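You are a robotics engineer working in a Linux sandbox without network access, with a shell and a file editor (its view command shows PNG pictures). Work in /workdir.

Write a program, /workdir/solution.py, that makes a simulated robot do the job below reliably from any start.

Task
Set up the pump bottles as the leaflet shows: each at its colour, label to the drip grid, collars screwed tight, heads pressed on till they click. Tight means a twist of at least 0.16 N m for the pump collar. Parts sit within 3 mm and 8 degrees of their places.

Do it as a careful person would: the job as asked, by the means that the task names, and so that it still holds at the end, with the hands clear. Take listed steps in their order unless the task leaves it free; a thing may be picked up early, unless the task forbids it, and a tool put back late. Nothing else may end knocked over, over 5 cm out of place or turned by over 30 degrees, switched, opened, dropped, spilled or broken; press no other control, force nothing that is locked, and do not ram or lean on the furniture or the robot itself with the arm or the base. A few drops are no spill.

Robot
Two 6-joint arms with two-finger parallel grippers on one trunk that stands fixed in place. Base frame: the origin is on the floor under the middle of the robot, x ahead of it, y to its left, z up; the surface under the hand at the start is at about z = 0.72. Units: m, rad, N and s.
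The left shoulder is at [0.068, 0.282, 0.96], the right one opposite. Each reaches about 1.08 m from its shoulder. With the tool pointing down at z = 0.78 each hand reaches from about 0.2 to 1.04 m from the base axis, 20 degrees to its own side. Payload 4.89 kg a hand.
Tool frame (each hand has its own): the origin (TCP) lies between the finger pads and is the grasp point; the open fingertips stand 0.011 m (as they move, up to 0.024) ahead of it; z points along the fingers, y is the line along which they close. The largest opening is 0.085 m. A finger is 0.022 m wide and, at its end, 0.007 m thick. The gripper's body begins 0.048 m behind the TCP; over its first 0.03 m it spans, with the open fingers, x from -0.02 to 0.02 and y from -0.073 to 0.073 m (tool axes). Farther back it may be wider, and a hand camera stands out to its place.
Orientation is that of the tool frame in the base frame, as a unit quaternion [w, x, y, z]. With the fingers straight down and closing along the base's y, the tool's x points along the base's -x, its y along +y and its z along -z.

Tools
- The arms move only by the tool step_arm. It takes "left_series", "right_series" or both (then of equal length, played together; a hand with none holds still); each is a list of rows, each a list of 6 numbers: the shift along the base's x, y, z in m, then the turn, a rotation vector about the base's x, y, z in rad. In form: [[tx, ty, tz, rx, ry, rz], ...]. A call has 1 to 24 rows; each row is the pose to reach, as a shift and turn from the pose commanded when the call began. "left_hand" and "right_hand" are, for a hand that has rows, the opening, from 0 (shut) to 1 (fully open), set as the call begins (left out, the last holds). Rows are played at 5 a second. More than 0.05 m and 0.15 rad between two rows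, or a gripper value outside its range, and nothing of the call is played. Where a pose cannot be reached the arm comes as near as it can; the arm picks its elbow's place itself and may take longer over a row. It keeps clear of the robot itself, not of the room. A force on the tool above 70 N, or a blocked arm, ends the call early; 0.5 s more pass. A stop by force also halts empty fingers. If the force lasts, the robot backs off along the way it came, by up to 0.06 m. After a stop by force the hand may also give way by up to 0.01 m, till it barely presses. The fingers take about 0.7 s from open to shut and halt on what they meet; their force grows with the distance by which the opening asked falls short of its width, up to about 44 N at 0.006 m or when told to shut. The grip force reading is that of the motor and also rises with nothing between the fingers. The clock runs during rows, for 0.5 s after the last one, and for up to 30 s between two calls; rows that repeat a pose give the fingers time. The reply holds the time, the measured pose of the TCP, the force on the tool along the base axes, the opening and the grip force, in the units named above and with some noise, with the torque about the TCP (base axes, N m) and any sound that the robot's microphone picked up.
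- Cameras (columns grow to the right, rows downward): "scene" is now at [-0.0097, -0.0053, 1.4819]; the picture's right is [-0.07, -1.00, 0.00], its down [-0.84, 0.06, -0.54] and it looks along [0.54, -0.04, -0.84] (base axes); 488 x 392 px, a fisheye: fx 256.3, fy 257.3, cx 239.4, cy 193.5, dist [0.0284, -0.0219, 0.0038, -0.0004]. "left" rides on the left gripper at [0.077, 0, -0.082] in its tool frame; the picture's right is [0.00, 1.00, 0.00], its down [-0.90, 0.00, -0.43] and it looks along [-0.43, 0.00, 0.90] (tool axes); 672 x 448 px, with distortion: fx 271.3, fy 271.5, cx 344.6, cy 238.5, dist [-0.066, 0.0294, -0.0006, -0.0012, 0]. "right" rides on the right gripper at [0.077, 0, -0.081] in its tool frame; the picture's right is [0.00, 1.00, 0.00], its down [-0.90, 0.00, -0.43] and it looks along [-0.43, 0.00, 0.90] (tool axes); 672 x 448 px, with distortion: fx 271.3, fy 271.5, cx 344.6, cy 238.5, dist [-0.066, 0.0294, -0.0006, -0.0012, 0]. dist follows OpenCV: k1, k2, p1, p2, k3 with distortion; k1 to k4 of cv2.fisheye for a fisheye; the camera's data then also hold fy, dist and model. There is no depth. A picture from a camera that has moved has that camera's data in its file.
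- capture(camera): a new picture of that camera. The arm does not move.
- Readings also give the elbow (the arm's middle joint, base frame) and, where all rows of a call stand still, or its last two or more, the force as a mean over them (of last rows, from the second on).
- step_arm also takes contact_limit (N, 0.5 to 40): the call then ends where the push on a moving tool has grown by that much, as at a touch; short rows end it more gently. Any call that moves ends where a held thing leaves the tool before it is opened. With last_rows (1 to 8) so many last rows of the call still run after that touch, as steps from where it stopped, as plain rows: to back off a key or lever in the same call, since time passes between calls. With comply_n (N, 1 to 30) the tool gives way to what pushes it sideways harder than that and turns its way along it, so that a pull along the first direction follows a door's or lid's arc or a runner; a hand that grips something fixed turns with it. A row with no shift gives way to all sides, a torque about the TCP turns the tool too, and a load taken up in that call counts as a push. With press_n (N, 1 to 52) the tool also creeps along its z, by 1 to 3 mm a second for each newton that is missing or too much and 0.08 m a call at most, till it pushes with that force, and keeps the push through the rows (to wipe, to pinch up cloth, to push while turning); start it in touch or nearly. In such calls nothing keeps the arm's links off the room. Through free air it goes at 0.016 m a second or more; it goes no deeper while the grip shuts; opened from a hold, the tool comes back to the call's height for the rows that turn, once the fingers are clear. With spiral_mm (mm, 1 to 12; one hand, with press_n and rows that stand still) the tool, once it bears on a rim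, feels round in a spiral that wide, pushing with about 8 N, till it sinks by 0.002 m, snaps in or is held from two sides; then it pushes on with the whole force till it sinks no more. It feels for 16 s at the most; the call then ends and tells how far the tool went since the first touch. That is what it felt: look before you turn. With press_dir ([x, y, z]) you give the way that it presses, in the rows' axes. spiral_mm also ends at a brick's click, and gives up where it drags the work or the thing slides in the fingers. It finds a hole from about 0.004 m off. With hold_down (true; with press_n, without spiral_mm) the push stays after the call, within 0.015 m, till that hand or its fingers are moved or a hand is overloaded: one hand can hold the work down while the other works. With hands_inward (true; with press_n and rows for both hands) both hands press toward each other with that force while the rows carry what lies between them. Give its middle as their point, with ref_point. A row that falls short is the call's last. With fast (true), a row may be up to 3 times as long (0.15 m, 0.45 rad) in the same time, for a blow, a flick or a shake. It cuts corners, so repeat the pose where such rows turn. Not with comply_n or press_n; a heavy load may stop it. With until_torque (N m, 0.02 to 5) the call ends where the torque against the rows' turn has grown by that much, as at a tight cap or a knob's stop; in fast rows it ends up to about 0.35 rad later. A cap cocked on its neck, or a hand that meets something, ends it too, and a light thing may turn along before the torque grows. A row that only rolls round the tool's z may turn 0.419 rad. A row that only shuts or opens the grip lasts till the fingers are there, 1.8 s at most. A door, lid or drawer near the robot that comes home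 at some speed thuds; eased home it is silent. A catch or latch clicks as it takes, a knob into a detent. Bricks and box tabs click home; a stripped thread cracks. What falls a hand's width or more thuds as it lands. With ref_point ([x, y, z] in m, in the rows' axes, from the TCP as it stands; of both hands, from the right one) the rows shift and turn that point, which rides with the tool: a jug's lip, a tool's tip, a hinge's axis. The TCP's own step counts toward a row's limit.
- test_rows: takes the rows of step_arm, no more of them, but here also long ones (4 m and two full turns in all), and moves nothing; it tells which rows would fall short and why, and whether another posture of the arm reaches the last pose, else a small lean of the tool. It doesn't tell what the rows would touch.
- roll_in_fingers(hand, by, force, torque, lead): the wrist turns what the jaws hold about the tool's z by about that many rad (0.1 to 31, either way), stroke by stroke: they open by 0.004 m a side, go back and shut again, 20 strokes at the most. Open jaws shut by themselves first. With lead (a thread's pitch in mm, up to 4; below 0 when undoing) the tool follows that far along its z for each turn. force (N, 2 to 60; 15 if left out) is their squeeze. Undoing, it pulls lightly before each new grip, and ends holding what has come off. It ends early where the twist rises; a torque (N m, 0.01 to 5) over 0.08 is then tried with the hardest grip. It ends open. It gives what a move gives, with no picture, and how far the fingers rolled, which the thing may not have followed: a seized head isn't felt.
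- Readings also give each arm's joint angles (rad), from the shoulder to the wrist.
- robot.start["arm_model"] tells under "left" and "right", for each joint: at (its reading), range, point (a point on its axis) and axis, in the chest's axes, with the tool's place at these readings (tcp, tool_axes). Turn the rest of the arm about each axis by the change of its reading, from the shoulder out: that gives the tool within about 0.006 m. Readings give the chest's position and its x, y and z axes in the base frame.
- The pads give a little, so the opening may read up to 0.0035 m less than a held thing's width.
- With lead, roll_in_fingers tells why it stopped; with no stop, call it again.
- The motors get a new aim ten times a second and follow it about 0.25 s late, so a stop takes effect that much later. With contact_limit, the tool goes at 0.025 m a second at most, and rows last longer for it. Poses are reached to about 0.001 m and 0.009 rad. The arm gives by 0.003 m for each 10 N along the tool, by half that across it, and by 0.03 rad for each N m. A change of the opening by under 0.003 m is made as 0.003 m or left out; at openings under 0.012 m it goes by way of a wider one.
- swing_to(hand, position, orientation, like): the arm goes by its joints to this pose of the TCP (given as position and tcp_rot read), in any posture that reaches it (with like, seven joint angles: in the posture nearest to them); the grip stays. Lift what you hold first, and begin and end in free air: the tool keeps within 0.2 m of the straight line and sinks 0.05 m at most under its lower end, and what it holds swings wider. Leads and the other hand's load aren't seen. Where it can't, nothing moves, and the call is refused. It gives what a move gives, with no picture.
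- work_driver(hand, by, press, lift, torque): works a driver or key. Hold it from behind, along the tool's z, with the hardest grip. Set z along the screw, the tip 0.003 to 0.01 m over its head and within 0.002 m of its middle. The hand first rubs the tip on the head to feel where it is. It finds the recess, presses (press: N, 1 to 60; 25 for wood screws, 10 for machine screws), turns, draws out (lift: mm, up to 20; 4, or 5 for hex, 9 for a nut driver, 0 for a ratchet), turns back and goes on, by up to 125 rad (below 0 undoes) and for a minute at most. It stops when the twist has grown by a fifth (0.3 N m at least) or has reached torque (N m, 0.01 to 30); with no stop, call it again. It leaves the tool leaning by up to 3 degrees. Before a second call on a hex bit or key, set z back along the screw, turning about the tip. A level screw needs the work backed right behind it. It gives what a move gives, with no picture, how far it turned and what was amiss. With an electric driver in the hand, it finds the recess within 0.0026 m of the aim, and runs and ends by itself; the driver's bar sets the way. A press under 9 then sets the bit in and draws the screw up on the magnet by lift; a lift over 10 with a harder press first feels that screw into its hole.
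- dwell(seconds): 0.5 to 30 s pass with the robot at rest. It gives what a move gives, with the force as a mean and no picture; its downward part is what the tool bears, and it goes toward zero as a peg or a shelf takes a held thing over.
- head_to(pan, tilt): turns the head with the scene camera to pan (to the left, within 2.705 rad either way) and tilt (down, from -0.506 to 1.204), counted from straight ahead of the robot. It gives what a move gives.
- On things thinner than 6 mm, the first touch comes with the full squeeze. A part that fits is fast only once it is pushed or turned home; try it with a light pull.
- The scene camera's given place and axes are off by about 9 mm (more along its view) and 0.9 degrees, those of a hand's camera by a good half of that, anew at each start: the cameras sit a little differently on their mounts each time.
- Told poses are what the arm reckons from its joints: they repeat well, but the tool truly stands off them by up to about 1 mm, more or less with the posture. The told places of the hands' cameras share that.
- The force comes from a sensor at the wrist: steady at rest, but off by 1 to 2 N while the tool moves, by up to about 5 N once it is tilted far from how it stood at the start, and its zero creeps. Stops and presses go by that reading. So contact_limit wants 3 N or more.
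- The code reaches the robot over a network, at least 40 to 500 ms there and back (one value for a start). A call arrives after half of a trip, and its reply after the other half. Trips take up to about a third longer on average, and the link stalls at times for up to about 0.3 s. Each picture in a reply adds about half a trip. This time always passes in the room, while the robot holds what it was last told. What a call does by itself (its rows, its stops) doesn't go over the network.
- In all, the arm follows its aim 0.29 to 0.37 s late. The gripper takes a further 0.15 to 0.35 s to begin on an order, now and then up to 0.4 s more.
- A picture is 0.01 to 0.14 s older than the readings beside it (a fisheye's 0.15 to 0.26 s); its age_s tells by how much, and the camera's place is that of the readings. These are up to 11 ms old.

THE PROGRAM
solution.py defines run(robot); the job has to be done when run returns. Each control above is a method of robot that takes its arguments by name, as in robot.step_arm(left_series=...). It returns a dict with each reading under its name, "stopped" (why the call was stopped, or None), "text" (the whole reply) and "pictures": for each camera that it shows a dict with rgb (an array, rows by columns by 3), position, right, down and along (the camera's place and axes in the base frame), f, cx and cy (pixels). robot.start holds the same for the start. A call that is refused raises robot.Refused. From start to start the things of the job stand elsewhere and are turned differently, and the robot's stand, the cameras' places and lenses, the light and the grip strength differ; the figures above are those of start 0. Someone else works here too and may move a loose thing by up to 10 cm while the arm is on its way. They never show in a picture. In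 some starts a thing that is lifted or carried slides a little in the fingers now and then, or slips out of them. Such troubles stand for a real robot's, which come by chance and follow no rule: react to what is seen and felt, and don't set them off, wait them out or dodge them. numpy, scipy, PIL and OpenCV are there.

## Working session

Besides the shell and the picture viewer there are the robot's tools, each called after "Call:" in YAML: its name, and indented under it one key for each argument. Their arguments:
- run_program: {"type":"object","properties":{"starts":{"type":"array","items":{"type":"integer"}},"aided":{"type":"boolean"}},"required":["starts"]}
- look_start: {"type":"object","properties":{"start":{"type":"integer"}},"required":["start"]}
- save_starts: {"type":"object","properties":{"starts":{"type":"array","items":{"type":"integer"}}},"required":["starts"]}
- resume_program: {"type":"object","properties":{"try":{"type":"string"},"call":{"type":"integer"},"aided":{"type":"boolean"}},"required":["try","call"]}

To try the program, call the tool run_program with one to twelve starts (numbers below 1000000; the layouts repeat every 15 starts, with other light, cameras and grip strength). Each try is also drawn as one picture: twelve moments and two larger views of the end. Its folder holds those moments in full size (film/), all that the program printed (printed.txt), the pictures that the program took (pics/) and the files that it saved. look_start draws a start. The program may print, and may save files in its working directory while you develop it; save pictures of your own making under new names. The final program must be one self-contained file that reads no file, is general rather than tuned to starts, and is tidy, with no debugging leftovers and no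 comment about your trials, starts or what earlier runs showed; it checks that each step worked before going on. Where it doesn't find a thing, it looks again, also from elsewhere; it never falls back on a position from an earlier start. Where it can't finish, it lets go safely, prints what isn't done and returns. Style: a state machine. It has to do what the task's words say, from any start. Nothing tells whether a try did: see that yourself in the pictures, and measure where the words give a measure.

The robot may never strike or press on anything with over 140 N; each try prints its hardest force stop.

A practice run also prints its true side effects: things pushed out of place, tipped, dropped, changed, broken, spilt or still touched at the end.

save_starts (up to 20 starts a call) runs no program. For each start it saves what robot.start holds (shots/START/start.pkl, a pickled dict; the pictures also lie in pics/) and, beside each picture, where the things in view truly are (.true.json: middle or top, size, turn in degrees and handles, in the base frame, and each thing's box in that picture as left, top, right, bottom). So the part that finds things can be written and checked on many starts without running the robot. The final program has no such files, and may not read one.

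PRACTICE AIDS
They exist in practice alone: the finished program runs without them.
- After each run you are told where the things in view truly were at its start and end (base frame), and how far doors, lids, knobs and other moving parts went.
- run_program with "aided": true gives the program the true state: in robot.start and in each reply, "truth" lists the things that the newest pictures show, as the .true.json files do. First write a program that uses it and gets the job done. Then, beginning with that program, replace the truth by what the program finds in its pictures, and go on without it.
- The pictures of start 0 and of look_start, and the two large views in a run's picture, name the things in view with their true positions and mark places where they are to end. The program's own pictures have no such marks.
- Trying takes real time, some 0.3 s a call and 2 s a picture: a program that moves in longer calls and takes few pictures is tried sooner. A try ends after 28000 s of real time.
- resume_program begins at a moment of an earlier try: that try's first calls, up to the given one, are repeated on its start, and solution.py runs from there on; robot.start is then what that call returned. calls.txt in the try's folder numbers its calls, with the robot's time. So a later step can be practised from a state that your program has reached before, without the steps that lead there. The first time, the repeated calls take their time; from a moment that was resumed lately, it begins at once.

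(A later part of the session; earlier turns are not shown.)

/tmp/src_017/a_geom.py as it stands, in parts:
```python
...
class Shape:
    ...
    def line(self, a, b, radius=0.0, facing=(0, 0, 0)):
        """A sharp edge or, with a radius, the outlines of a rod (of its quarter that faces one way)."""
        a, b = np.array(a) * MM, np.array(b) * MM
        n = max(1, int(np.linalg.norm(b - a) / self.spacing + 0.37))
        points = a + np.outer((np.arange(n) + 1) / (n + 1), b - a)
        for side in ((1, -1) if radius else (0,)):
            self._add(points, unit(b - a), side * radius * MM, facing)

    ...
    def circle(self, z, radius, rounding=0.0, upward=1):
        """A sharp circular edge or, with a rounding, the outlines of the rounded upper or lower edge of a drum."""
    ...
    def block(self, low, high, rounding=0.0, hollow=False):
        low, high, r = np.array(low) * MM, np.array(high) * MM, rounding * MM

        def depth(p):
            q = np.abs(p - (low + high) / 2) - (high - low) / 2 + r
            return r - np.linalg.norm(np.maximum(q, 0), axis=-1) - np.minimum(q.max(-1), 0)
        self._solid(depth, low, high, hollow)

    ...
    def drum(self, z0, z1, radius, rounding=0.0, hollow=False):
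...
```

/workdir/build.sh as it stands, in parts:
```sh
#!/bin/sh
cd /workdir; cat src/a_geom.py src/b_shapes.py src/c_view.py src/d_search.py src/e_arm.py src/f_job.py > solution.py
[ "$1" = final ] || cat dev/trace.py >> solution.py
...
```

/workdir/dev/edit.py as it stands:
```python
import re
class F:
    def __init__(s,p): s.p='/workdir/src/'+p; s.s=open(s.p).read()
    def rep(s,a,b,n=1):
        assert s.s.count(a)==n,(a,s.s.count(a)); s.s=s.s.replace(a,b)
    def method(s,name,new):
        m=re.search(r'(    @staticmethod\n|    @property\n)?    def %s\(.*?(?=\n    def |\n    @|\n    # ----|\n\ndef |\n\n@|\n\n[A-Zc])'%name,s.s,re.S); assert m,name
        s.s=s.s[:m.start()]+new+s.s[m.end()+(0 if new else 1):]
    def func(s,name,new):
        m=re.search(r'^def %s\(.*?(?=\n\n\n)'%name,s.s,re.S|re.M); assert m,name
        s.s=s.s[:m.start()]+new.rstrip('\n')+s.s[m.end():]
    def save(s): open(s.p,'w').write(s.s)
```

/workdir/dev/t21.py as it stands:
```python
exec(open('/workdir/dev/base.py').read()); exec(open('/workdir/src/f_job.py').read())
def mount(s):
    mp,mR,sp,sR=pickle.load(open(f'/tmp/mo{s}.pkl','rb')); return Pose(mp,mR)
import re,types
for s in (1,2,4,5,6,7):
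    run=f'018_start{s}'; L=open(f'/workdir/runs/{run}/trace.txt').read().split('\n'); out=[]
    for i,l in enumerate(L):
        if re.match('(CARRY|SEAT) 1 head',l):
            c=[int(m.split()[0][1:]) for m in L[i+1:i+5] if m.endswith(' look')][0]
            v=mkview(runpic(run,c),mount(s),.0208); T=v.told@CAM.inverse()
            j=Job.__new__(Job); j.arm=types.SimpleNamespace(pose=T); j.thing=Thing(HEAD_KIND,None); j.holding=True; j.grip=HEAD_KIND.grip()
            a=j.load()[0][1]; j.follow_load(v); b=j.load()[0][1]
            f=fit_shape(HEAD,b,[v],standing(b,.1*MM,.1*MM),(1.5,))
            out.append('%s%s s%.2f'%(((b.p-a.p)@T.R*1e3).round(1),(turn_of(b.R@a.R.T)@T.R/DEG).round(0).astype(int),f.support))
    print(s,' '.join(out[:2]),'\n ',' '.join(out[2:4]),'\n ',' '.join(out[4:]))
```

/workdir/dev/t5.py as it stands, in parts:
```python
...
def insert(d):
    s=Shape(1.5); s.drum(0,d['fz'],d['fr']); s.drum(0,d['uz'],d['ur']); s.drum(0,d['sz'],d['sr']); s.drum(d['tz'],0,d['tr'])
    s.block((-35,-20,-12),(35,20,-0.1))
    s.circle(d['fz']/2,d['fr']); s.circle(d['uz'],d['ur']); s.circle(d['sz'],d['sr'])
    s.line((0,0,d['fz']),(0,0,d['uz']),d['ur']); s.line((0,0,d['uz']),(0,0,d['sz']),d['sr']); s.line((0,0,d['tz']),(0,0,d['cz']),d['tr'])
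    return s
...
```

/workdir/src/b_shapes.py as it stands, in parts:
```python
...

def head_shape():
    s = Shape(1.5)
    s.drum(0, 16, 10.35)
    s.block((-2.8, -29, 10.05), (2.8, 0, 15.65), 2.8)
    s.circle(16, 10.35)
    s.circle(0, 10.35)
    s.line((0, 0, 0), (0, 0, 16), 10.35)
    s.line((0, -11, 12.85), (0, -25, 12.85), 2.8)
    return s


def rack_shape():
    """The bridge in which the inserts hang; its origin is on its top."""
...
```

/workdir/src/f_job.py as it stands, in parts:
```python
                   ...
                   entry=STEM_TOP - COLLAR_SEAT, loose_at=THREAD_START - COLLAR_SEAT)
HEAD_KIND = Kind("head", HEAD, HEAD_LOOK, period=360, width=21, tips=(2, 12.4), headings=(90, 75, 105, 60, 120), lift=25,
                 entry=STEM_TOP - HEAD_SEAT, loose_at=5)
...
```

View /tmp/m.png

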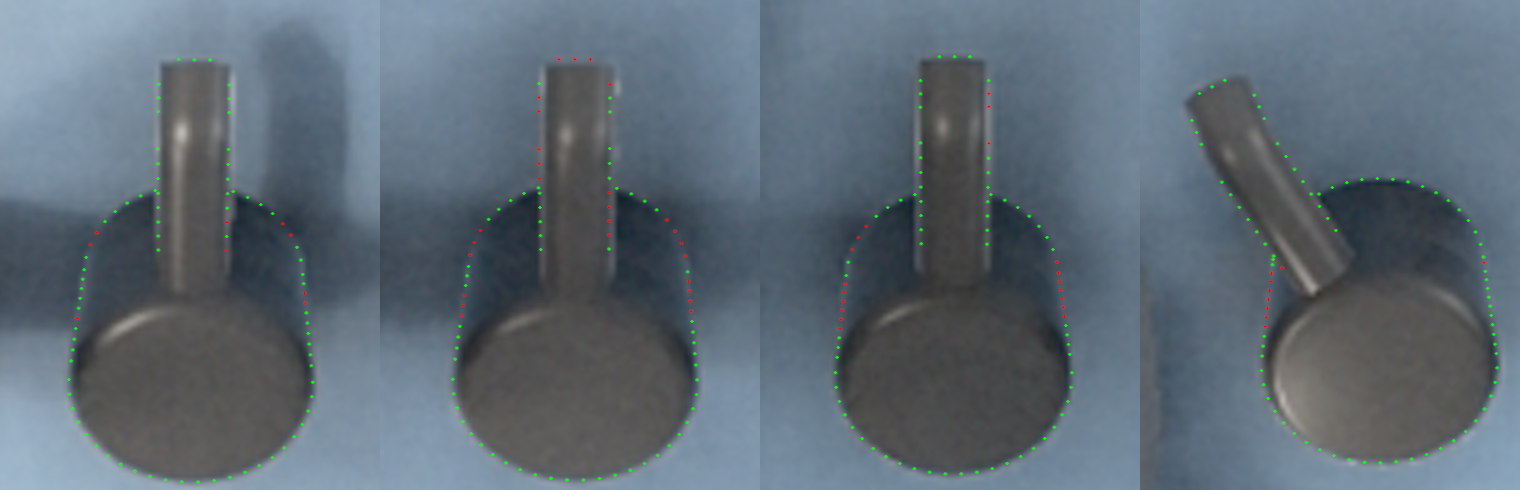

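```bash
cd /workdir && python3 - <<'E'
import sys; sys.path.insert(0,'dev')
from edit import F
f=F('b_shapes.py')
f.func('head_shape','''def head_shape():
    s = Shape(1.5)
    s.drum(0, 17, 10.35, 1.25)
    s.circle(17, 10.35, 1.25, 1)
    s.circle(0, 10.35, 0.5, -1)
    s.line((0, 0, 0), (0, 0, 15.75), 10.35)
    s.block((-2.8, -27, 10.4), (2.8, 0, 16), 2.8)
    s.line((0, -11, 13.2), (0, -23.5, 13.2), 2.8)
    s.line((0, -24, 12.9), (0, -27.5, 10.25), 2.8)
    s.line((-2.5, -28.4, 10.25), (2.5, -28.4, 10.25))
    return s
''')
f.save()
f=F('f_job.py'); f.rep("tips=(2, 12.4)","tips=(2, 12.5)"); f.save()
E
python3 dev/t21.py; (python3 dev/t12.py 0 1 2 3 4 5 6 head & python3 dev/t12.py 7 8 9 10 11 14 head; wait) | sort -n | tr '\n' ';'; ./build.sh
```

```text
1 [0.  0.3 0. ][0 0 0] s0.94 [0.  0.2 0. ][0 0 0] s0.94 
  [-0.6  0.4 -0.1][0 0 0] s0.96 [-0.6  0.4 -0.1][0 0 0] s0.92 
  [-0.6  0.3 -0.3][  0  -1 -18] s0.91 [-0.5  0.3 -0.4][  0  -1 -18] s0.92
2 [-0.2  0.1  0. ][0 0 0] s0.85 [-0.1  0.1  0. ][0 0 0] s0.83 
  [-0.9  0.  -0.1][0 0 0] s0.74 [-0.7  0.2 -0.1][0 0 0] s0.83 
  [-1.7  0.2  1.5][0 0 0] s0.91 [-1.7  0.2  1.4][ 0 -1  0] s0.85
4 [-0.8  0.  -0.1][0 0 1] s0.92 [-0.8  0.  -0.1][0 0 1] s0.92 
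  [0.5 0.  0. ][0 0 0] s0.94 [0.5 0.  0. ][0 0 0] s1.00 
  
5 [-0.5 -0.1 -0. ][0 0 0] s0.89 [-0.5 -0.1 -0. ][0 0 0] s0.87 
  [ 0.  -0.1  0. ][0 0 0] s0.91 [ 0.  -0.1  0.1][0 0 0] s0.91 
  [-0.3 -0.1  0. ][0 0 0] s0.91 [ 0. -0.  0.][0 0 0] s0.92
6 [-0.3  0.1 -0. ][0 0 1] s0.96 [-0.3  0.  -0. ][0 0 1] s0.87 
  [-1.   0.1 -0.9][ 0 -1 21] s0.98 [-1.   0.1 -1. ][ 0 -1 21] s0.96 
  [-0.3  0.   0. ][0 0 1] s1.00 [-0.2  0.   0. ][0 0 1] s1.00
7 [-0.7  0.1 -0. ][0 0 1] s0.91 [-0.7  0.1 -0. ][0 0 1] s0.92 
  [-0.2  0.   0. ][0 0 0] s0.91 [-0.2  0.1  0. ][0 0 0] s0.91 
  [-0.7  0.1 -0.1][0 0 1] s0.91 [-0.7  0.1 -0.1][0 0 1] s0.92
0 7s head 0.93,0.93,0.89,0.59!(509mm 165 n305) #4;1 6s head 0.95,0.95,0.94,0.60!(460mm 160 n303),0.56!(631mm -20 n340) #5;2 6s head 0.93,0.93,0.88,0.58!(518mm 156 n320),0.55!(683mm -155 n339) #5;3 5s head 0.94,0.99,0.96,0.65!(656mm -158 n341),0.63!(491mm 157 n343),0.55!(516mm 68 n338) #6;4 6s head 0.98,0.93,0.91,0.57!(454mm 170 n318),0.63!(620mm -14 n250) #5;5 5s head 0.98,0.64!(620mm 7 n341),0.92,0.91 #4;6 5s head 0.98,0.97,0.96,0.61!(475mm 11 n336),0.61!(642mm -27 n340) #5;7 8s head 0.94,0.94,0.96,0.65!(638mm -30 n342),0.62!(472mm 155 n325) #5;8 6s head 0.98,0.97,0.94,0.63!(631mm -13 n340),0.61!(464mm 170 n343) #5;9 6s head 0.94,0.96,0.96,0.60!(484mm 157 n209) #4;10 6s head 0.96,0.90,0.83,0.59!(609mm -33 n337) #4;11 6s head 0.87,0.88,0.77,0.56!(638mm -156 n338),0.59!(508mm 114 n172),0.59!(479mm 22 n168) #6;14 6s head 0.98,0.96,0.96,0.63!(522mm 156 n342),0.57!(687mm -159 n345) #5;1512 solution.py
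```

```bash
cd /workdir && ls && wc -l src/*.py && cat src/d_search.py
```

```text
__pycache__
build.sh
dev
pics
runs
shots
solution.py
src
start0
  246 src/a_geom.py
  131 src/b_shapes.py
  157 src/c_view.py
  161 src/d_search.py
  171 src/e_arm.py
  598 src/f_job.py
 1464 total


# ----------------------------------------------------------------------------------------------
# Finding things: spotted by their colours, then placed by their edges
# ----------------------------------------------------------------------------------------------

FLOORS = (TRAY_Z, TABLE_Z)


def ring(radius, z, count=8):
    angle = np.arange(count) * 2 * np.pi / count
    return [(radius * np.cos(a), radius * np.sin(a), z) for a in angle]


def lattice(xs, ys, zs):
    return list(itertools.product(*map(np.atleast_1d, (xs, ys, zs))))


class Clue:
    """A feature that is stronger, by about the full amount, at some points of a thing than at others (mm)."""

    def __init__(self, feature, inside, outside, full, needed=True):
        self.feature, self.least = feature, -np.inf if needed else 0.4
        self.points = np.array(inside + outside) * MM
        self.weights = np.r_[np.ones(len(inside)) / len(inside), -np.ones(len(outside)) / max(len(outside), 1)] / full

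    def rate(self, view, origins, yaws):
        c, s = np.cos(yaws)[:, None], np.sin(yaws)[:, None]
        x, y, z = self.points.T
        points = origins[:, None] + np.stack([c * x - s * y, s * x + c * y, 0 * c + z], -1)
        return np.clip(view.feature(self.feature, points) @ self.weights, self.least, 1.5)


@dataclass(eq=False)
class Look:
    """How a thing looks. Its first clue doesn't depend on how it is turned."""
    shape: Shape
    clues: list
    yaws: range         # degrees: the turns that look different
    floors: tuple       # the heights at which it can stand
    support: float      # the share of its edges that must be found
    spacing: float      # how near two of them can stand
    lookalikes: tuple = ()  # other poses, in its own frame, that are easily taken for the true one
    reaches: tuple = (5, 3, 2, 1.5)     # pixels: how far from where it was spotted its edges are sought


def bottle_look(colour):
    return Look(BOTTLE, [
        Clue(colour, ring(17, 98), ring(42, 98), 0.7),
        Clue("vivid", ring(14, 3), [], 0.8),
        Clue("dark", ring(3, 114, 4), ring(10, 114), 0.3, needed=False),
        Clue(colour, lattice((-19, 0, 19), (-19, 19), 98) + lattice((-19, 19), 0, 98),
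             lattice((-28, 28), (-12, 12), 98) + lattice((-12, 12), (-28, 28), 98), 0.6),
        Clue("grey", lattice((-13, 13), -22.7, (48, 64, 80)), lattice((-20, 20), -22.7, (48, 64, 80)), 0.5, needed=False)],
        range(0, 360, 6), FLOORS, 0.5, 40 * MM, tuple(Pose().spun(k * np.pi / 2) for k in (1, 2, 3)))


TABS = [lattice((x - 14, x, x + 14), (1, 3), STAND_TOP) for x in POCKET_X]
STAND_LOOK = Look(STAND, [
    Clue("vivid", ring(2, STAND_TOP, 3), ring(27, STAND_TOP, 6), 0.7),
    *[Clue("vivid", tab, lattice((x - 27, x + 27), 2, STAND_TOP) + lattice(x, -22, STAND_TOP), 0.8)
      for tab, x in zip(TABS, POCKET_X)],
    Clue("dark", lattice(POCKET_X, (22, 42), STAND_TOP), lattice(POCKET_X, (-38, -48), STAND_FLOOR), 0.3, needed=False)],
    range(0, 360, 2), (TABLE_Z,), 0.55, 130 * MM, reaches=(8, 5, 3, 2, 1.5))
GRID_LOOK = Look(GRID, [
    Clue("grey", ring(10, 14, 4), ring(45, 14), 0.7),
    Clue("grey", lattice(range(-80, 81, 40), (-13, 13), 14), lattice(range(-80, 81, 40), (-27, 27), 10), 0.9),
    *[Clue("grey", lattice(side * np.array([86, 90, 93]), (-8, 8), 14),
           lattice(side * np.array([98, 101, 105]), (-8, 8), 10), 0.8) for side in (-1, 1)]],
    range(0, 180, 3), FLOORS, 0.55, 100 * MM, tuple(Pose((k * BAR_PITCH * MM, 0, 0)) for k in (-2, -1, 1, 2)))
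INSERT_LOOK = Look(INSERT_TOP, [
    Clue("grey", ring(9, 2), ring(16, 0), 0.8),
    Clue("grey", lattice(0, 0, (15, 28)), [], 0.9),
    Clue("dark", ring(16, 0), ring(3, 3, 3) + ring(1, 28, 3), 0.3)], range(1), (RACK_Z,), 0.55, 22 * MM)
COLLAR_LOOK = Look(COLLAR, [
    Clue("dark", ring(3.5, 17, 4), ring(11.3, 17), 1.4),
    Clue("grey", ring(11.3, 17), ring(23, 10), 0.6)], range(1), FLOORS, 0.6, 28 * MM)
HEAD_LOOK = Look(HEAD, [
    Clue("dark", ring(7, 13, 6), ring(20, 9), 0.7),
    Clue("dark", ring(18, 13, 12), ring(7, 13, 6) + ring(26, 13, 6), -0.3),
    Clue("grey", ring(6, 14, 6), ring(20, 9), 0.7),
    Clue("dark", lattice(0, (-17, -21, -25), 13), lattice((-8, 8), (-17, -21, -25), 13), 0.6)],
    range(0, 360, 6), FLOORS, 0.55, 20 * MM)


def standing(pose, spread=4 * MM, height=0.4 * MM):
    """The freedoms of a thing that stands upright."""
    return [slide(EX, spread), slide(EY, spread), slide(EZ, height), swing(EZ, pose.p, 8 * DEG)]


def adrift(pose):
    """The freedoms of a thing as seen by a camera whose own pose is in doubt."""
    return standing(pose, 8 * MM, 8 * MM) + [swing(axis, pose.p, 1 * DEG) for axis in (EX, EY)]


def spot(look, view, centre, radius, screens, most=5):
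    """The places within a circle at which a picture's colours best suit a thing, with their scores."""
    x, y = (a.ravel() for a in np.meshgrid(*[np.arange(-radius, radius, 2 * MM)] * 2))
    origins = (np.c_[x, y, 0 * x] + (centre[0], centre[1], look.floors[0]))[np.hypot(x, y) < radius]
    middle = EZ * look.clues[0].points[0, 2]
    origins = origins[view.inside(view.project(origins + middle), 8)]
    yaws, score = np.zeros(len(origins)), np.ones(len(origins))
    for number, clue in enumerate(look.clues):
        if number == 1:
            best = np.argsort(-score)[:3000]
            best = np.repeat(best[view.sees(origins[best] + middle, screens)], len(look.yaws))
            origins, score, yaws = origins[best], score[best], np.resize(look.yaws, len(best)) * DEG
        rating = clue.rate(view, origins, yaws)
        origins, yaws, score = (a[rating > 0.3] for a in (origins, yaws, score * rating))
    spots = []
    while len(score) and len(spots) < most:
        best = score.argmax()
        spots.append((score[best], Pose.upright(*origins[best], yaws[best])))
        apart = np.linalg.norm(origins - origins[best], axis=1) > 15 * MM
        apart |= np.abs(wrap(yaws - yaws[best])) > 150 * DEG
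        origins, yaws, score = origins[apart], yaws[apart], score[apart]
    return spots


def find(look, views, centre, radius, screens=(), hints=(), freedoms=standing):
    """All things of one look within a circle, the surest first. Hints are poses to try in any case."""
    def fit(pose):
        return fit_shape(look.shape, pose, views, freedoms(pose), look.reaches, screens)

    fits = []
    spots = sorted((s for view in views for s in spot(look, view, centre, radius, screens)), key=lambda s: -s[0])
    for pose in [*hints, *(pose for _, pose in spots[:16])]:
        if not any(other.pose.distance(pose) < 4 * MM and other.support > look.support + 0.1 for other in fits):
            first = fit(pose)
            if first.evidence > 0:
                best = max([first] + [fit(first.pose @ other) for other in look.lookalikes], key=lambda f: f.evidence)
                if best.support > look.support and best.count > 40:
                    fits.append(best)
    found = []
    for best in sorted(fits, key=lambda f: -f.evidence):
        if all(best.pose.distance(other.pose) > look.spacing for other in found):
            found.append(best)
    return found


def calibrate_mount(views, stand):
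    """Correct the views' mount so that the stand shows in one place from all of them; gives the stand's fit."""
    spread = np.array([5 * MM, 5 * MM, 9 * MM, DEG, DEG, DEG])
    marks = np.array(lattice((-100, 0, 100), 55, STAND_TOP) + lattice((-100, 100), -55, STAND_FLOOR)) * MM
    sightings = [(view, view.project(fit.pose.at(marks))) for view in views
                 for fit in find(STAND_LOOK, [view], stand.p, 40 * MM, freedoms=adrift)[:1] if fit.support > 0.7]
    if len(sightings) < 3:
        return Fit(stand, 0, 0.0)

    def poses(x):
        return Pose(x[:3], turn(x[3:6])), stand.shifted((x[6], x[7], 0)).spun(x[8])

    def misses(x):
        mount, placed = poses(x)
        return np.r_[np.ravel([view.project(placed.at(marks), view.told @ mount) - seen for view, seen in sightings]),
                     x[:6] / spread]

    mount, stand = poses(least_squares(misses, np.zeros(9), loss="soft_l1", x_scale=0.01).x)
    for view in views:
        view.camera = view.told @ mount
    return fit_shape(STAND, stand, views, standing(stand), (3, 2, 1.5, 1.5), mount_spread=spread)
```

```bash
cd /workdir && cat src/f_job.py
```

```text
# ----------------------------------------------------------------------------------------------
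# How each kind of thing is taken, and where it goes
# ----------------------------------------------------------------------------------------------

@dataclass(eq=False)
class Kind:
    """Lengths are in mm and angles in degrees; of several choices the first are liked best."""
    name: str
    shape: Shape
    look: Look
    period: float           # the turn after which it looks the same
    width: float            # between the pads
    tips: tuple             # how far above its origin the fingertips stay: low, or high enough for a tray's rim
    headings: tuple         # of the tool, in the thing's frame
    lift: float             # how far it is drawn straight up
    entry: float            # how far above its seat it begins to go on or in
    loose_at: float = 0     # how far above its seat it may stop while it isn't fastened
    tilts: tuple = (0, 5, -5, 10, -10, 15, 20, 25, 30, 35, 40)

    @property
    def gape(self):
        """The opening with which the fingers come and go."""
        return (self.width + 9) * MM

    def grip(self, heading=90, tilt=0, tips=None):
        """The tool's pose in the thing's frame."""
        axes, slope = tool_axes(heading * DEG, tilt * DEG), np.sin(tilt * DEG)
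        point = EZ * ((tips or self.tips[0]) + 11 * abs(slope)) + turn(EZ * heading * DEG) @ EX * 9 * slope
        return Pose(point * MM - axes[:, 2] * fingertip(self.width * MM), axes)

    def rolled(self, pose):
        """The poses that look different to which it can roll between the pads."""
        return [pose @ Pose().spun(spin * DEG) for spin in (range(-40, 41, 10) if self.period == 360 else (0,))]

    def turned_like(self, pose, other):
        """Of the poses that look the same, the one that is turned most like the other."""
        change = wrap(pose.yaw - other.yaw)
        return pose.spun(wrap(change, self.period * DEG) - change)


ROUND = 0.01
GRID_KIND = Kind("drip grid", GRID, GRID_LOOK, period=180, width=36, tips=(7, 11.7), headings=(180,), lift=30, entry=4.6)
BOTTLE_KINDS = {colour: Kind(f"{colour} bottle", BOTTLE, bottle_look(colour), period=360, width=24, tips=(99.5,),
                             headings=(130, 115, 145, 100, 160, 85, 175, 70, 190, 45, 215), lift=30,
                             entry=STAND_TOP - STAND_FLOOR, tilts=tuple(range(20, 66, 5))) for colour in COLOURS}
INSERT_KIND = Kind("insert", INSERT, INSERT_LOOK, period=ROUND, width=14, tips=(4.5,), headings=(90,), lift=95, entry=84)
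COLLAR_KIND = Kind("collar", COLLAR, COLLAR_LOOK, period=ROUND, width=32, tips=(3, 11.9), headings=(90,), lift=25,
                   entry=STEM_TOP - COLLAR_SEAT, loose_at=THREAD_START - COLLAR_SEAT)
HEAD_KIND = Kind("head", HEAD, HEAD_LOOK, period=360, width=21, tips=(2, 12.5), headings=(90, 75, 105, 60, 120), lift=25,
                 entry=STEM_TOP - HEAD_SEAT, loose_at=5)
KINDS = (GRID_KIND, *BOTTLE_KINDS.values(), INSERT_KIND, COLLAR_KIND, HEAD_KIND)


@dataclass(eq=False)
class Thing:
    kind: Kind
    pose: Pose


@dataclass(eq=False)
class Step:
    """One thing to be put in its place. The place is in the stand's frame, the seat is that far above it (mm)."""
    name: str
    kind: Kind
    place: Pose
    height: float = 0.0
    fastened: bool = False
    done: bool = False

    @property
    def seat(self):
        return self.place.raised(self.height * MM)


def leaflet_steps(tab_colours):
    pockets = {colour: Pose(np.array([x, POCKET_Y, STAND_FLOOR]) * MM) for colour, x in zip(tab_colours, POCKET_X)}
    steps = [Step("drip grid in its frame", GRID_KIND, Pose(np.array([0, GRID_Y, STAND_FLOOR]) * MM))]
    steps += [Step(f"{colour} bottle at its tab", BOTTLE_KINDS[colour], place) for colour, place in pockets.items()]
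    for kind, height, how in ((INSERT_KIND, BOTTLE_HEIGHT, "in"), (COLLAR_KIND, COLLAR_SEAT, "tight on"),
                              (HEAD_KIND, HEAD_SEAT, "clicked onto")):
        steps += [Step(f"{kind.name} {how} the {colour} bottle", kind, place, height) for colour, place in pockets.items()]
    return steps


def clearance(opening, tool, obstacles):
    """The least room, up to 20 mm, between the obstacles and the gripper on its way to a pose and from it."""
    gripper = gripper_shape(opening, True)
    points = np.vstack([pose.at(shape.skin) for shape, pose in obstacles])
    points = points[points[:, 2] > tool.at(gripper.skin)[:, 2].min()]
    points = points[np.linalg.norm(points - tool.p, axis=1) < 0.25]
    way = (tool, backed(tool, 0.03), backed(tool, 0.06), tool.raised(0.04))
    return min(-gripper.depth(pose.local(points)).max(initial=-20 * MM) for pose in way)


def plan_grip(thing, seat, obstacles, shunned):
    """The best way to take a thing to its seat: its pose, turned as it will be seated, and the grip."""
    kind = thing.kind
    choices = []
    for (h, heading), (t, tilt), (k, tips) in itertools.product(*map(enumerate, (kind.headings, kind.tilts, kind.tips))):
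        grip = kind.grip(heading, tilt, tips)
        for pose in (thing.pose.spun(spin * DEG) for spin in np.arange(0, 360, max(kind.period, 15))):
            take, put = pose @ grip, seat @ grip
            if all(map(reachable, (take, take.raised(kind.lift * MM), put, put.raised((kind.entry + 10) * MM)))):
                failures = sum(take.distance(other) < 4 * MM and take.angle(other) < 0.4 for other in shunned)
                choices.append((0.4 * h + 0.5 * t + 2.3 * k + abs(roll_of(take)) + 4 * failures, pose, grip))
    best = (np.inf, None, None)
    for cost, pose, grip in sorted(choices, key=lambda choice: choice[0]):
        if cost > best[0]:
            break
        room = clearance(kind.gape, pose @ grip, obstacles)
        cost += max(12 - room / MM, 0) ** 2 / 8
        if room > 0 and cost < best[0] and clearance(kind.gape, seat @ grip, obstacles) > 1 * MM:
            best = (cost, pose, grip)
    return best[1:]


# ----------------------------------------------------------------------------------------------
# The job
# ----------------------------------------------------------------------------------------------

DOWN = [0, 0, -1]
CLEAR_Z = 1.08                  # of the TCP, above everything on the table
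TABLE_CIRCLE = (0.7, 0.1), 0.6  # the part of the table that the arm can serve
MOST_VISITS = 12                # of one state for one step
SEEN = 0.42                     # the share of a thing's edges that tells that it is at its seat
TIGHT = 0.27                    # N m, with a margin over the twist that is asked
STROKE_END = 2.6                # of the wrist's last joint, either way


class State(enum.Enum):
    PARK = enum.auto()
    SURVEY = enum.auto()
    CALIBRATE = enum.auto()
    TAKE_STOCK = enum.auto()
    CHOOSE = enum.auto()
    LOOK_AROUND = enum.auto()
    APPROACH = enum.auto()
    GRASP = enum.auto()
    CARRY = enum.auto()
    SEAT = enum.auto()
    VERIFY = enum.auto()
    TIGHTEN = enum.auto()
    ALIGN = enum.auto()
    PRESS = enum.auto()
    RECOVER = enum.auto()
    INSPECT = enum.auto()
    GIVE_UP = enum.auto()
    DONE = enum.auto()


class Job:
    """Each state has the method of its name, which returns the next state."""

    def __init__(self, robot):
        self.robot, self.arm = robot, Arm(robot, "left")
        self.visits = Counter()
        self.views = []         # of the last survey
        self.stand = None       # its pose
        self.holes = []         # of the rack: where inserts were seen to hang, the latest first
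        self.loose = []         # the things that lie about
        self.steps = []
        self.step = None        # the one in hand
        self.thing = None       # the thing for that step
        self.grip = None        # the tool's pose in that thing's frame
        self.holding = False
        self.shunned = []       # poses of the tool at which a grasp failed

    def run(self):
        state = State.PARK
        while state is not State.DONE:
            self.visits[state] += 1
            if self.visits[state] > MOST_VISITS:
                state = State.GIVE_UP
            try:
                state = getattr(self, state.name.lower())()
            except (Stopped, self.robot.Refused) as trouble:
                print(f"Interrupted in {state.name}: {trouble}")
                state = State.DONE if state is State.GIVE_UP else State.RECOVER
        undone = [step.name for step in self.steps if not step.done] if self.steps else ["all; the stand wasn't found"]
        print("Not done: " + "; ".join(undone) if undone else "The pump bottles are set up.")

    # ---- what is known

    def assembly(self):
        """The stand with all that is in its place."""
        return Assembly([(STAND, Pose())] + [(step.kind.shape, step.seat) for step in self.steps if step.done])

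    def rack(self):
        """Its shape and pose, once both its outer holes are known."""
        return [(RACK, Pose.upright(*(a + b) / 2, np.arctan2(*(b - a)[1::-1])))
                for a, b in itertools.combinations(self.holes, 2) if abs(np.linalg.norm(a - b) / MM - RACK_SPAN) < 4][:1]

    def around(self):
        """The shapes and poses of what isn't part of the stand, without the thing being worked on."""
        return self.rack() + [(thing.kind.shape, thing.pose) for thing in self.loose if thing is not self.thing]

    def obstacles(self):
        return [(shape, self.stand @ place) for shape, place in self.assembly().parts] + self.around()

    def load(self):
        return [(self.thing.kind.shape, self.arm.pose @ self.grip.inverse())] if self.holding else []

    def safe_height(self, tool):
        """The height of the TCP at which the hand and its load pass over everything that stands."""
        top = max(pose.p[2] + shape.high[2] for shape, pose in self.obstacles())
        lowest = min(pose.at(shape.skin)[:, 2].min() - at.p[2] for at in (tool, self.arm.pose) for shape, pose in
                     [(gripper_shape(0.03, True), at)] + [(shape, at @ self.grip.inverse()) for shape, _ in self.load()])
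        return max(top, TRAY_Z + BOTTLE_HEIGHT * MM) + 25 * MM - lowest

    def travel(self, goal, **options):
        self.arm.travel(goal, self.safe_height(goal), **options)

    def still_holding(self):
        return abs(self.arm.opening - self.thing.kind.width * MM) < 4 * MM

    def search(self, kind, views, centre, radius):
        """Add the things of a kind that show within a circle, as many as are still missing."""
        missing = sum(step.kind is kind and not step.done for step in self.steps)
        missing -= sum(thing.kind is kind for thing in self.loose)
        if missing > 0:
            poses = [fit.pose for fit in find(kind.look, views, centre, radius, self.obstacles())[:missing]]
            self.loose += [Thing(kind, pose) for pose in poses]
            if kind is INSERT_KIND:
                self.holes = [pose.p for pose in poses] + self.holes

    def follow_stand(self, view):
        """Bring the stand's pose up to date; tells whether it was seen."""
        look, hiding = replace(STAND_LOOK, shape=self.assembly(), support=0.5), self.around() + self.load()
        fits = [fit_shape(look.shape, self.stand, [view], standing(self.stand), screens=hiding)]
        if fits[0].support < 0.76 or fits[0].count < 150:
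            fits = find(look, [view], self.stand.p, 0.15, hiding, hints=[fits[0].pose])
        if fits:
            self.stand = Pose.upright(*fits[0].pose.p, fits[0].pose.yaw)
        return bool(fits)

    def follow_load(self, view):
        """Bring the grip up to date: the thing may have slid, swung or rolled between the pads."""
        (shape, held), = self.load()
        ahead, across, along = self.arm.pose.R.T
        pads = self.arm.pose.at(EZ * 18 * MM)

        def fit(pose, play, reaches):
            return fit_shape(shape, pose, [view], [
                slide(ahead, max(play, 0.7) * MM), slide(across, 0.5 * MM), slide(along, play * MM),
                swing(across, pads, 1.5 * play * DEG), swing(ahead, pads, 0.3 * DEG),
                swing(pose.R[:, 2], pose.p, 5 * DEG)], reaches)

        firm = fit(held, 0.25, (3, 2, 1.5))
        moved = [fit(pose, *search) for pose in self.thing.kind.rolled(held)
                 for search in ((0.7, (5, 3, 2, 1.5)), (2.5, (9, 6, 4, 2, 1.5)))]
        best = max(moved, key=lambda other: other.support)
        best = best if best.support > firm.support + 0.08 else firm
        if best.support > 0.4:
            self.grip = best.pose.inverse() @ self.arm.pose

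    def seat_in(self, step, view, screens):
        """Where a step's thing belongs; a bottle has a little play in its pocket."""
        place = self.stand @ step.place
        stack = [(other.kind.shape, Pose(EZ * other.height * MM)) for other in self.steps
                 if other.done and other.place is step.place and other is not step]
        if stack:
            others = [(shape, pose) for shape, pose in self.obstacles() if pose.level_distance(place) > 5 * MM]
            fit = fit_shape(Assembly(stack), place, [view], standing(place, 0.7 * MM, 0.2 * MM), (3, 2, 1.5),
                            others + screens)
            if fit.support > 0.5 and fit.pose.distance(place) < 2.5 * MM:
                place = Pose(fit.pose.p, place.R)
        return place.raised(step.height * MM)

    def examine(self, step):
        """Look for a step's thing at or a little above its seat, from other sides too if need be."""
        kind, sightings = step.kind, []
        for heading in (90, 130, 50):
            above = Pose((self.stand @ step.seat).p, tool_axes(self.stand.yaw + heading * DEG))
            self.travel(within_reach(above.raised(self.safe_height(above) - above.p[2])), opening=FULL_OPENING)
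            view = self.arm.look()
            self.follow_stand(view)
            seat = self.stand @ step.seat
            seat = self.seat_in(step, view, [(kind.shape, seat), (kind.shape, seat.raised(kind.loose_at * MM))])
            hiding = [(shape, pose.raised(-1.2 * MM)) for shape, pose in self.obstacles()
                      if shape is not kind.shape or pose.distance(seat) > 5 * MM]
            for pose in (pose.raised(height * MM) for pose in kind.rolled(seat) for height in (0, 4.5, 9)):
                freedoms = standing(pose, 0.2 * MM, 3 * MM) + [swing(axis, pose.p, 0.5 * DEG) for axis in (EX, EY)]
                sightings.append((seat, fit_shape(kind.shape, pose, [view], freedoms, screens=hiding)))
            if max(fit.support for _, fit in sightings) > 0.55:
                break
        return max(sightings, key=lambda sighting: sighting[1].evidence)

    # ---- getting to know the table

    def park(self):
        spare = Arm(self.robot, "right")
        spare.move(spare.pose.raised(1.1 - spare.pose.p[2]), Pose((0.35, -0.55, 1.1), spare.pose.R))
        return State.SURVEY

    def survey(self):
        """Take pictures of the whole table, each time from other places, and find the stand in them."""
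< truncated 27 characters >[(self.visits[State.SURVEY] - 1) % 3]
        self.views = []
        for radius, tilt, bearings in ((0.58, 0, (5, -25, -55)), (0.78, 15, (-55, -25, 5))):
            for bearing in (np.array(bearings) + aside) * DEG:
                point = (*(SHOULDER + turn(EZ * bearing) @ EX * radius)[:2], CLEAR_Z)
                self.arm.travel(Pose(point, tool_axes(bearing, tilt * DEG)), CLEAR_Z,
                                opening=None if self.holding else FULL_OPENING)
                self.views.append(self.arm.look())
                self.views[-1].screens += self.load()
        look, freedoms = replace(STAND_LOOK, shape=self.assembly()), standing if self.steps else adrift
        fits = [fit for view in self.views for fit in find(look, [view], *TABLE_CIRCLE, freedoms=freedoms)]
        if not fits:
            return State.SURVEY
        pose = max(fits, key=lambda fit: fit.evidence).pose
        self.stand = Pose.upright(*pose.p[:2], TABLE_Z, pose.yaw)
        return State.CALIBRATE if not self.steps else State.CARRY if self.holding else State.TAKE_STOCK

    def calibrate(self):
        """Look at the stand from several sides to learn how the camera sits, and read its tabs."""
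        close = []
        for heading, tilt in ((160, 0), (90, 25), (25, 0), (90, -10)):
            middle = self.stand.at(EZ * 25 * MM)
            self.travel(self.arm.vantage(middle, self.stand.yaw + heading * DEG, tilt * DEG, 0.24))
            close.append(self.arm.look())
        fit = calibrate_mount(self.views + close, self.stand)
        if fit.support < 0.65:
            return State.SURVEY
        self.stand, self.arm.mount = fit.pose, close[0].mount
        tabs = self.stand.at(np.array(TABS) * MM)
        self.steps = leaflet_steps(max(itertools.permutations(COLOURS), key=lambda colours: sum(
            view.feature(colour, tab).sum() for view in close for colour, tab in zip(colours, tabs))))
        return State.TAKE_STOCK

    def take_stock(self):
        self.loose, self.thing = [], None
        for kind in KINDS:
            self.search(kind, self.views, *TABLE_CIRCLE)
        complete = len(self.loose) == sum(not step.done for step in self.steps)
        return State.CHOOSE if complete or self.visits[State.TAKE_STOCK] > 1 else State.SURVEY

    def look_around(self):
        """The thing isn't where it was last known: look at that place from two sides."""
        kind, place = self.thing.kind, self.thing.pose
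        self.loose, self.thing = [thing for thing in self.loose if thing is not self.thing], None
        middle = np.r_[place.p[:2], kind.look.floors[0] + kind.shape.high[2]]
        views = []
        for aside in (-35, 35):
            heading = posture(Pose(middle, tool_axes(0)))[0] + aside * DEG
            self.travel(self.arm.vantage(middle, heading, 0, 0.3), opening=FULL_OPENING)
            views.append(self.arm.look())
        self.follow_stand(views[-1])
        self.search(kind, views, middle, 0.2)
        return State.CHOOSE

    # ---- taking a thing to its place

    def choose(self):
        """Take the leaflet's next step with the nearest thing that it can use."""
        waiting = [step for step in self.steps if not step.done]
        if not waiting:
            return State.INSPECT
        pairs = [(step, thing) for step in waiting for thing in self.loose
                 if thing.kind is step.kind and step.kind.shape is waiting[0].kind.shape]
        if not pairs:
            return State.SURVEY
        self.step, self.thing = min(pairs, key=lambda pair: np.linalg.norm(pair[1].pose.p - SHOULDER))
        return State.APPROACH

    def approach(self):
        """Hover over the thing and see whether it is still there."""
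        thing, kind = self.thing, self.thing.kind
        pose, self.grip = plan_grip(thing, self.stand @ self.step.seat, self.obstacles(), self.shunned)
        if pose is None:
            print(f"No way to take the {kind.name} where it stands.")
            return State.LOOK_AROUND
        take = pose @ self.grip
        self.travel(within_reach(backed(take, max(self.safe_height(take) - take.p[2], 0.04))), opening=kind.gape)
        self.views = [self.arm.look()]
        fits = find(kind.look, self.views, pose.p, 0.13, self.obstacles(), hints=[pose])
        if not fits:
            return State.LOOK_AROUND
        thing.pose = kind.turned_like(min((fit.pose for fit in fits), key=pose.distance), pose)
        return State.GRASP if thing.pose.distance(pose) < 6 * MM and thing.pose.angle(pose) < 12 * DEG else State.APPROACH

    def grasp(self):
        """Look again from just above the thing; then come down, shut the fingers and lift it."""
        arm, thing, kind = self.arm, self.thing, self.thing.kind
        take = thing.pose @ self.grip
        free = arm.move(backed(take, kind.shape.high[2] + (10 - kind.tips[0]) * MM), stride=8 * MM, contact_limit=5)
        view = arm.look()
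        near, both = (fit_shape(kind.look.shape, thing.pose, views, standing(thing.pose, height=2 * MM),
                                screens=self.obstacles()) for views in ([view], self.views + [view]))
        if free and near.support > 0.5 and both.support > 0.5 and both.pose.distance(thing.pose) < 6 * MM:
            thing.pose = kind.turned_like(both.pose, thing.pose)
            sag = min((z - thing.pose.p[2] for z in kind.look.floors), key=abs)
            thing.pose = thing.pose.raised(0.7 * sag if abs(sag) < 1.5 * MM else 0)
            take = thing.pose @ self.grip
            free = arm.move(take, stride=4 * MM, contact_limit=5)
            if free:
                self.grip = thing.pose.inverse() @ arm.pose
                arm.set_fingers(0)
                self.holding = self.still_holding()
                if self.holding:
                    arm.move(arm.pose.raised(kind.lift * MM), stride=15 * MM, rest=0)
                    return State.CARRY
                arm.set_fingers(kind.gape)
        if not free:
            self.shunned.append(take)
        arm.move(backed(arm.pose, 0.04))
        return State.APPROACH

    def carry(self):
        """Bring the thing high over its seat and see whether the stand is still there."""
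        put = self.stand @ self.step.seat @ self.grip
        self.travel(within_reach(put.raised(self.safe_height(put) - put.p[2])))
        if not self.still_holding():
            return State.RECOVER
        view, before = self.arm.look(), self.stand
        self.follow_load(view)
        if not self.follow_stand(view):
            return State.SURVEY
        return State.SEAT if self.stand.distance(before) < 15 * MM else State.CARRY

    def seat(self):
        """Line the thing up just over its seat, lower it until it touches, and let go if it is in."""
        arm, kind = self.arm, self.step.kind
        arm.move((self.stand @ self.step.seat @ self.grip).raised((kind.entry + 10) * MM))
        view, before = arm.look(), self.stand
        self.follow_load(view)
        if not self.follow_stand(view) or self.stand.distance(before) > 6 * MM:
            return State.CARRY
        seat = self.seat_in(self.step, view, self.load())
        put = seat @ self.grip
        arm.move(put.raised((kind.entry + 3) * MM), stride=4 * MM)
        free_push = arm.push

        def stands_proud(height=kind.loose_at):
            return (arm.pose.p[2] - put.p[2]) / MM > height + 2

        if kind.entry > 20:
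            arm.move(put.raised((kind.loose_at + 6) * MM), stride=4 * MM, rest=0, contact_limit=4)
        if not arm.reply["stopped"]:
            arm.move(put.raised(-3 * MM), stride=2 * MM, contact_limit=4)
        if stands_proud() and self.visits[State.SEAT] > 1 and self.still_holding():
            arm.rest(press_n=8, press_dir=DOWN, spiral_mm=2)
        if kind is HEAD_KIND and not stands_proud(kind.entry):
            for force in (12, 20):
                if not self.step.fastened:
                    arm.rest(6, press_n=force, press_dir=DOWN)
                    self.step.fastened = arm.heard_click
        if not self.still_holding():
            return State.RECOVER
        if stands_proud():
            arm.move(arm.pose.raised(put.p[2] + (kind.entry + 10) * MM - arm.pose.p[2]), stride=10 * MM)
            return State.SEAT
        arm.ease(free_push)
        arm.set_fingers(kind.gape)
        self.holding = False
        return State.VERIFY

    def verify(self):
        """Look at what was done. A collar or a head is never taken off again: the bottle would come with it."""
        step, kind = self.step, self.step.kind
        self.arm.move(backed(self.arm.pose, 0.04), stride=0.02, rest=0)
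        seat, fit = self.examine(step)
        if fit.support < SEEN:
            self.thing.pose, step.fastened = seat, False
            return State.LOOK_AROUND
        pose = self.thing.pose = kind.turned_like(fit.pose, seat)
        down = pose.p[2] + pose.lean * kind.shape.high[0] < seat.p[2] + 3.5 * MM
        if kind is HEAD_KIND and abs(wrap(pose.yaw - seat.yaw)) > 4.5 * DEG:
            self.thing.pose = Pose.upright(*seat.p[:2], pose.p[2], pose.yaw)
            return State.ALIGN
        if kind.loose_at:
            if not (step.fastened and down):
                self.thing.pose, step.fastened = seat.raised(pose.p[2] - seat.p[2]), False
                return State.TIGHTEN if kind is COLLAR_KIND else State.PRESS
        elif not down or pose.level_distance(seat) > 2.2 * MM or pose.angle(seat) > 6 * DEG:
            return State.APPROACH
        step.done = True
        self.loose.remove(self.thing)
        self.visits.clear()
        self.shunned.clear()
        return State.CHOOSE

    # ---- fastening

    def tighten(self):
        """Run the collar down in strokes with a light grip, slowly near its seat, then twist it tight."""
        arm, collar = self.arm, self.thing.pose
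        wide, light = 0.042, 0.030
        take = collar.raised(1 * MM) @ COLLAR_KIND.grip()
        arm.move(take.raised(0.03), opening=wide, rest=0)
        if not arm.move(take, stride=5 * MM, contact_limit=5):
            return State.VERIFY
        height = arm.pose.p[2]
        quick = (collar.p[2] - (self.stand @ self.step.seat).p[2] - 1.6 * MM) / THREAD_LEAD
        turned = 0.0
        while turned < 36 and not self.step.fastened:
            arm.roll(STROKE_END - arm.wrist, height - arm.pose.p[2])
            arm.move(Pose((*take.p[:2], height), arm.pose.R))
            free_push, free_twist = arm.push, arm.twist
            arm.set_fingers(light)
            seated = False
            while not seated and arm.wrist > 0.2 - STROKE_END:
                start = arm.wrist
                angle = min(start + STROKE_END, quick - turned if turned < quick - 0.1 else 0.9)
                sink = angle * THREAD_LEAD + (1 * MM if arm.push - free_push < 2 else 0)
                ran = arm.roll(-angle, -sink, 0.4 if turned < quick - 0.1 else 0.04, until_torque=0.08)
                turned += start - arm.wrist
                seated = not ran or arm.twist - free_twist > 0.12
            if seated:
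                self.step.fastened = self.twist_tight(free_push, free_twist)
                turned += 1
            height = arm.pose.p[2]
            arm.ease(free_push)
            arm.set_fingers(wide)
        return State.VERIFY

    def twist_tight(self, free_push, free_twist):
        """With the hardest grip, bearing down to steady the stand, turn in small steps; tells whether it is tight."""
        arm = self.arm
        arm.set_fingers(0)
        arm.move(arm.pose.raised(-GIVE * np.clip(7 - arm.push + free_push, 0, 7)))
        for _ in range(25):
            twist = arm.twist - free_twist
            if twist > TIGHT or arm.wrist < -2.95:
                break
            arm.roll(-0.012 if twist > 0.1 else -0.02)
        return arm.twist - free_twist > TIGHT

    def align(self):
        """Turn the head on its stem until its spout faces the grid."""
        arm, head = self.arm, self.thing.pose
        take = head.raised(2 * MM) @ HEAD_KIND.grip()
        arm.move(take.raised(0.025), opening=HEAD_KIND.gape)
        if arm.move(take, stride=4 * MM, contact_limit=5):
            arm.set_fingers(0)
            arm.roll(wrap(self.stand.yaw - head.yaw), pace=0.06, until_torque=0.15)
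            arm.set_fingers(HEAD_KIND.gape)
        return State.VERIFY

    def press(self):
        """Push the head home with the shut fingertips, harder and harder until it clicks."""
        arm, reach = self.arm, HEAD.high[2] + fingertip(0)
        touch = Pose(self.thing.pose.at(EZ * reach), tool_axes(self.stand.yaw + np.pi / 2))
        home = (self.stand @ self.step.seat).p[2] + reach
        arm.move(touch.raised(0.025), rest=0)
        arm.move(touch.raised(6 * MM), opening=0, rest=5)
        free_push = arm.push
        arm.move(touch.raised(-4 * MM), stride=2 * MM, contact_limit=4)
        for force in (20, 30, 40, 52):
            if not self.step.fastened:
                arm.rest(6, press_n=force)
                self.step.fastened = arm.heard_click or arm.pose.p[2] < home + 1.5 * MM
        arm.ease(free_push)
        return State.VERIFY

    # ---- troubles and the end

    def recover(self):
        """After a stopped move: go on with what is still held, else see where it has got to."""
        arm = self.arm
        dropped = self.holding and not self.still_holding()
        if dropped:
            self.holding = False
            self.thing.pose = arm.pose @ self.grip.inverse()
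            if self.thing.pose.level_distance(self.stand @ self.step.seat) < 15 * MM:
                return State.VERIFY
        elif not self.holding and self.thing:
            arm.set_fingers(max(arm.opening, self.thing.kind.gape))
        arm.move(within_reach(arm.pose.raised(0.04)), stride=0.02)
        return State.CARRY if self.holding else State.LOOK_AROUND if dropped else State.SURVEY

    def inspect(self):
        """See that the grid and the heads are still there, and take the hand away."""
        self.thing = None
        for step in self.steps:
            if step.kind in (GRID_KIND, HEAD_KIND) and self.examine(step)[1].support < SEEN:
                step.done = step.fastened = False
                return State.SURVEY
        self.arm.move(within_reach(self.arm.pose.raised(CLEAR_Z - self.arm.pose.p[2])))
        return State.DONE

    def give_up(self):
        """Put back what is held and take the hand away."""
        arm = self.arm
        if self.holding and self.still_holding():
            put = self.thing.pose @ self.grip
            self.travel(put.raised(self.thing.kind.lift * MM))
            arm.move(put.raised(-4 * MM), stride=3 * MM, contact_limit=4)
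        if self.thing:
            arm.set_fingers(max(arm.opening, self.thing.kind.gape))
        self.holding = False
        arm.move(backed(arm.pose, 0.04), within_reach(arm.pose.raised(max(CLEAR_Z - arm.pose.p[2], 0.04))))
        return State.DONE


def run(robot):
    Job(robot).run()
```

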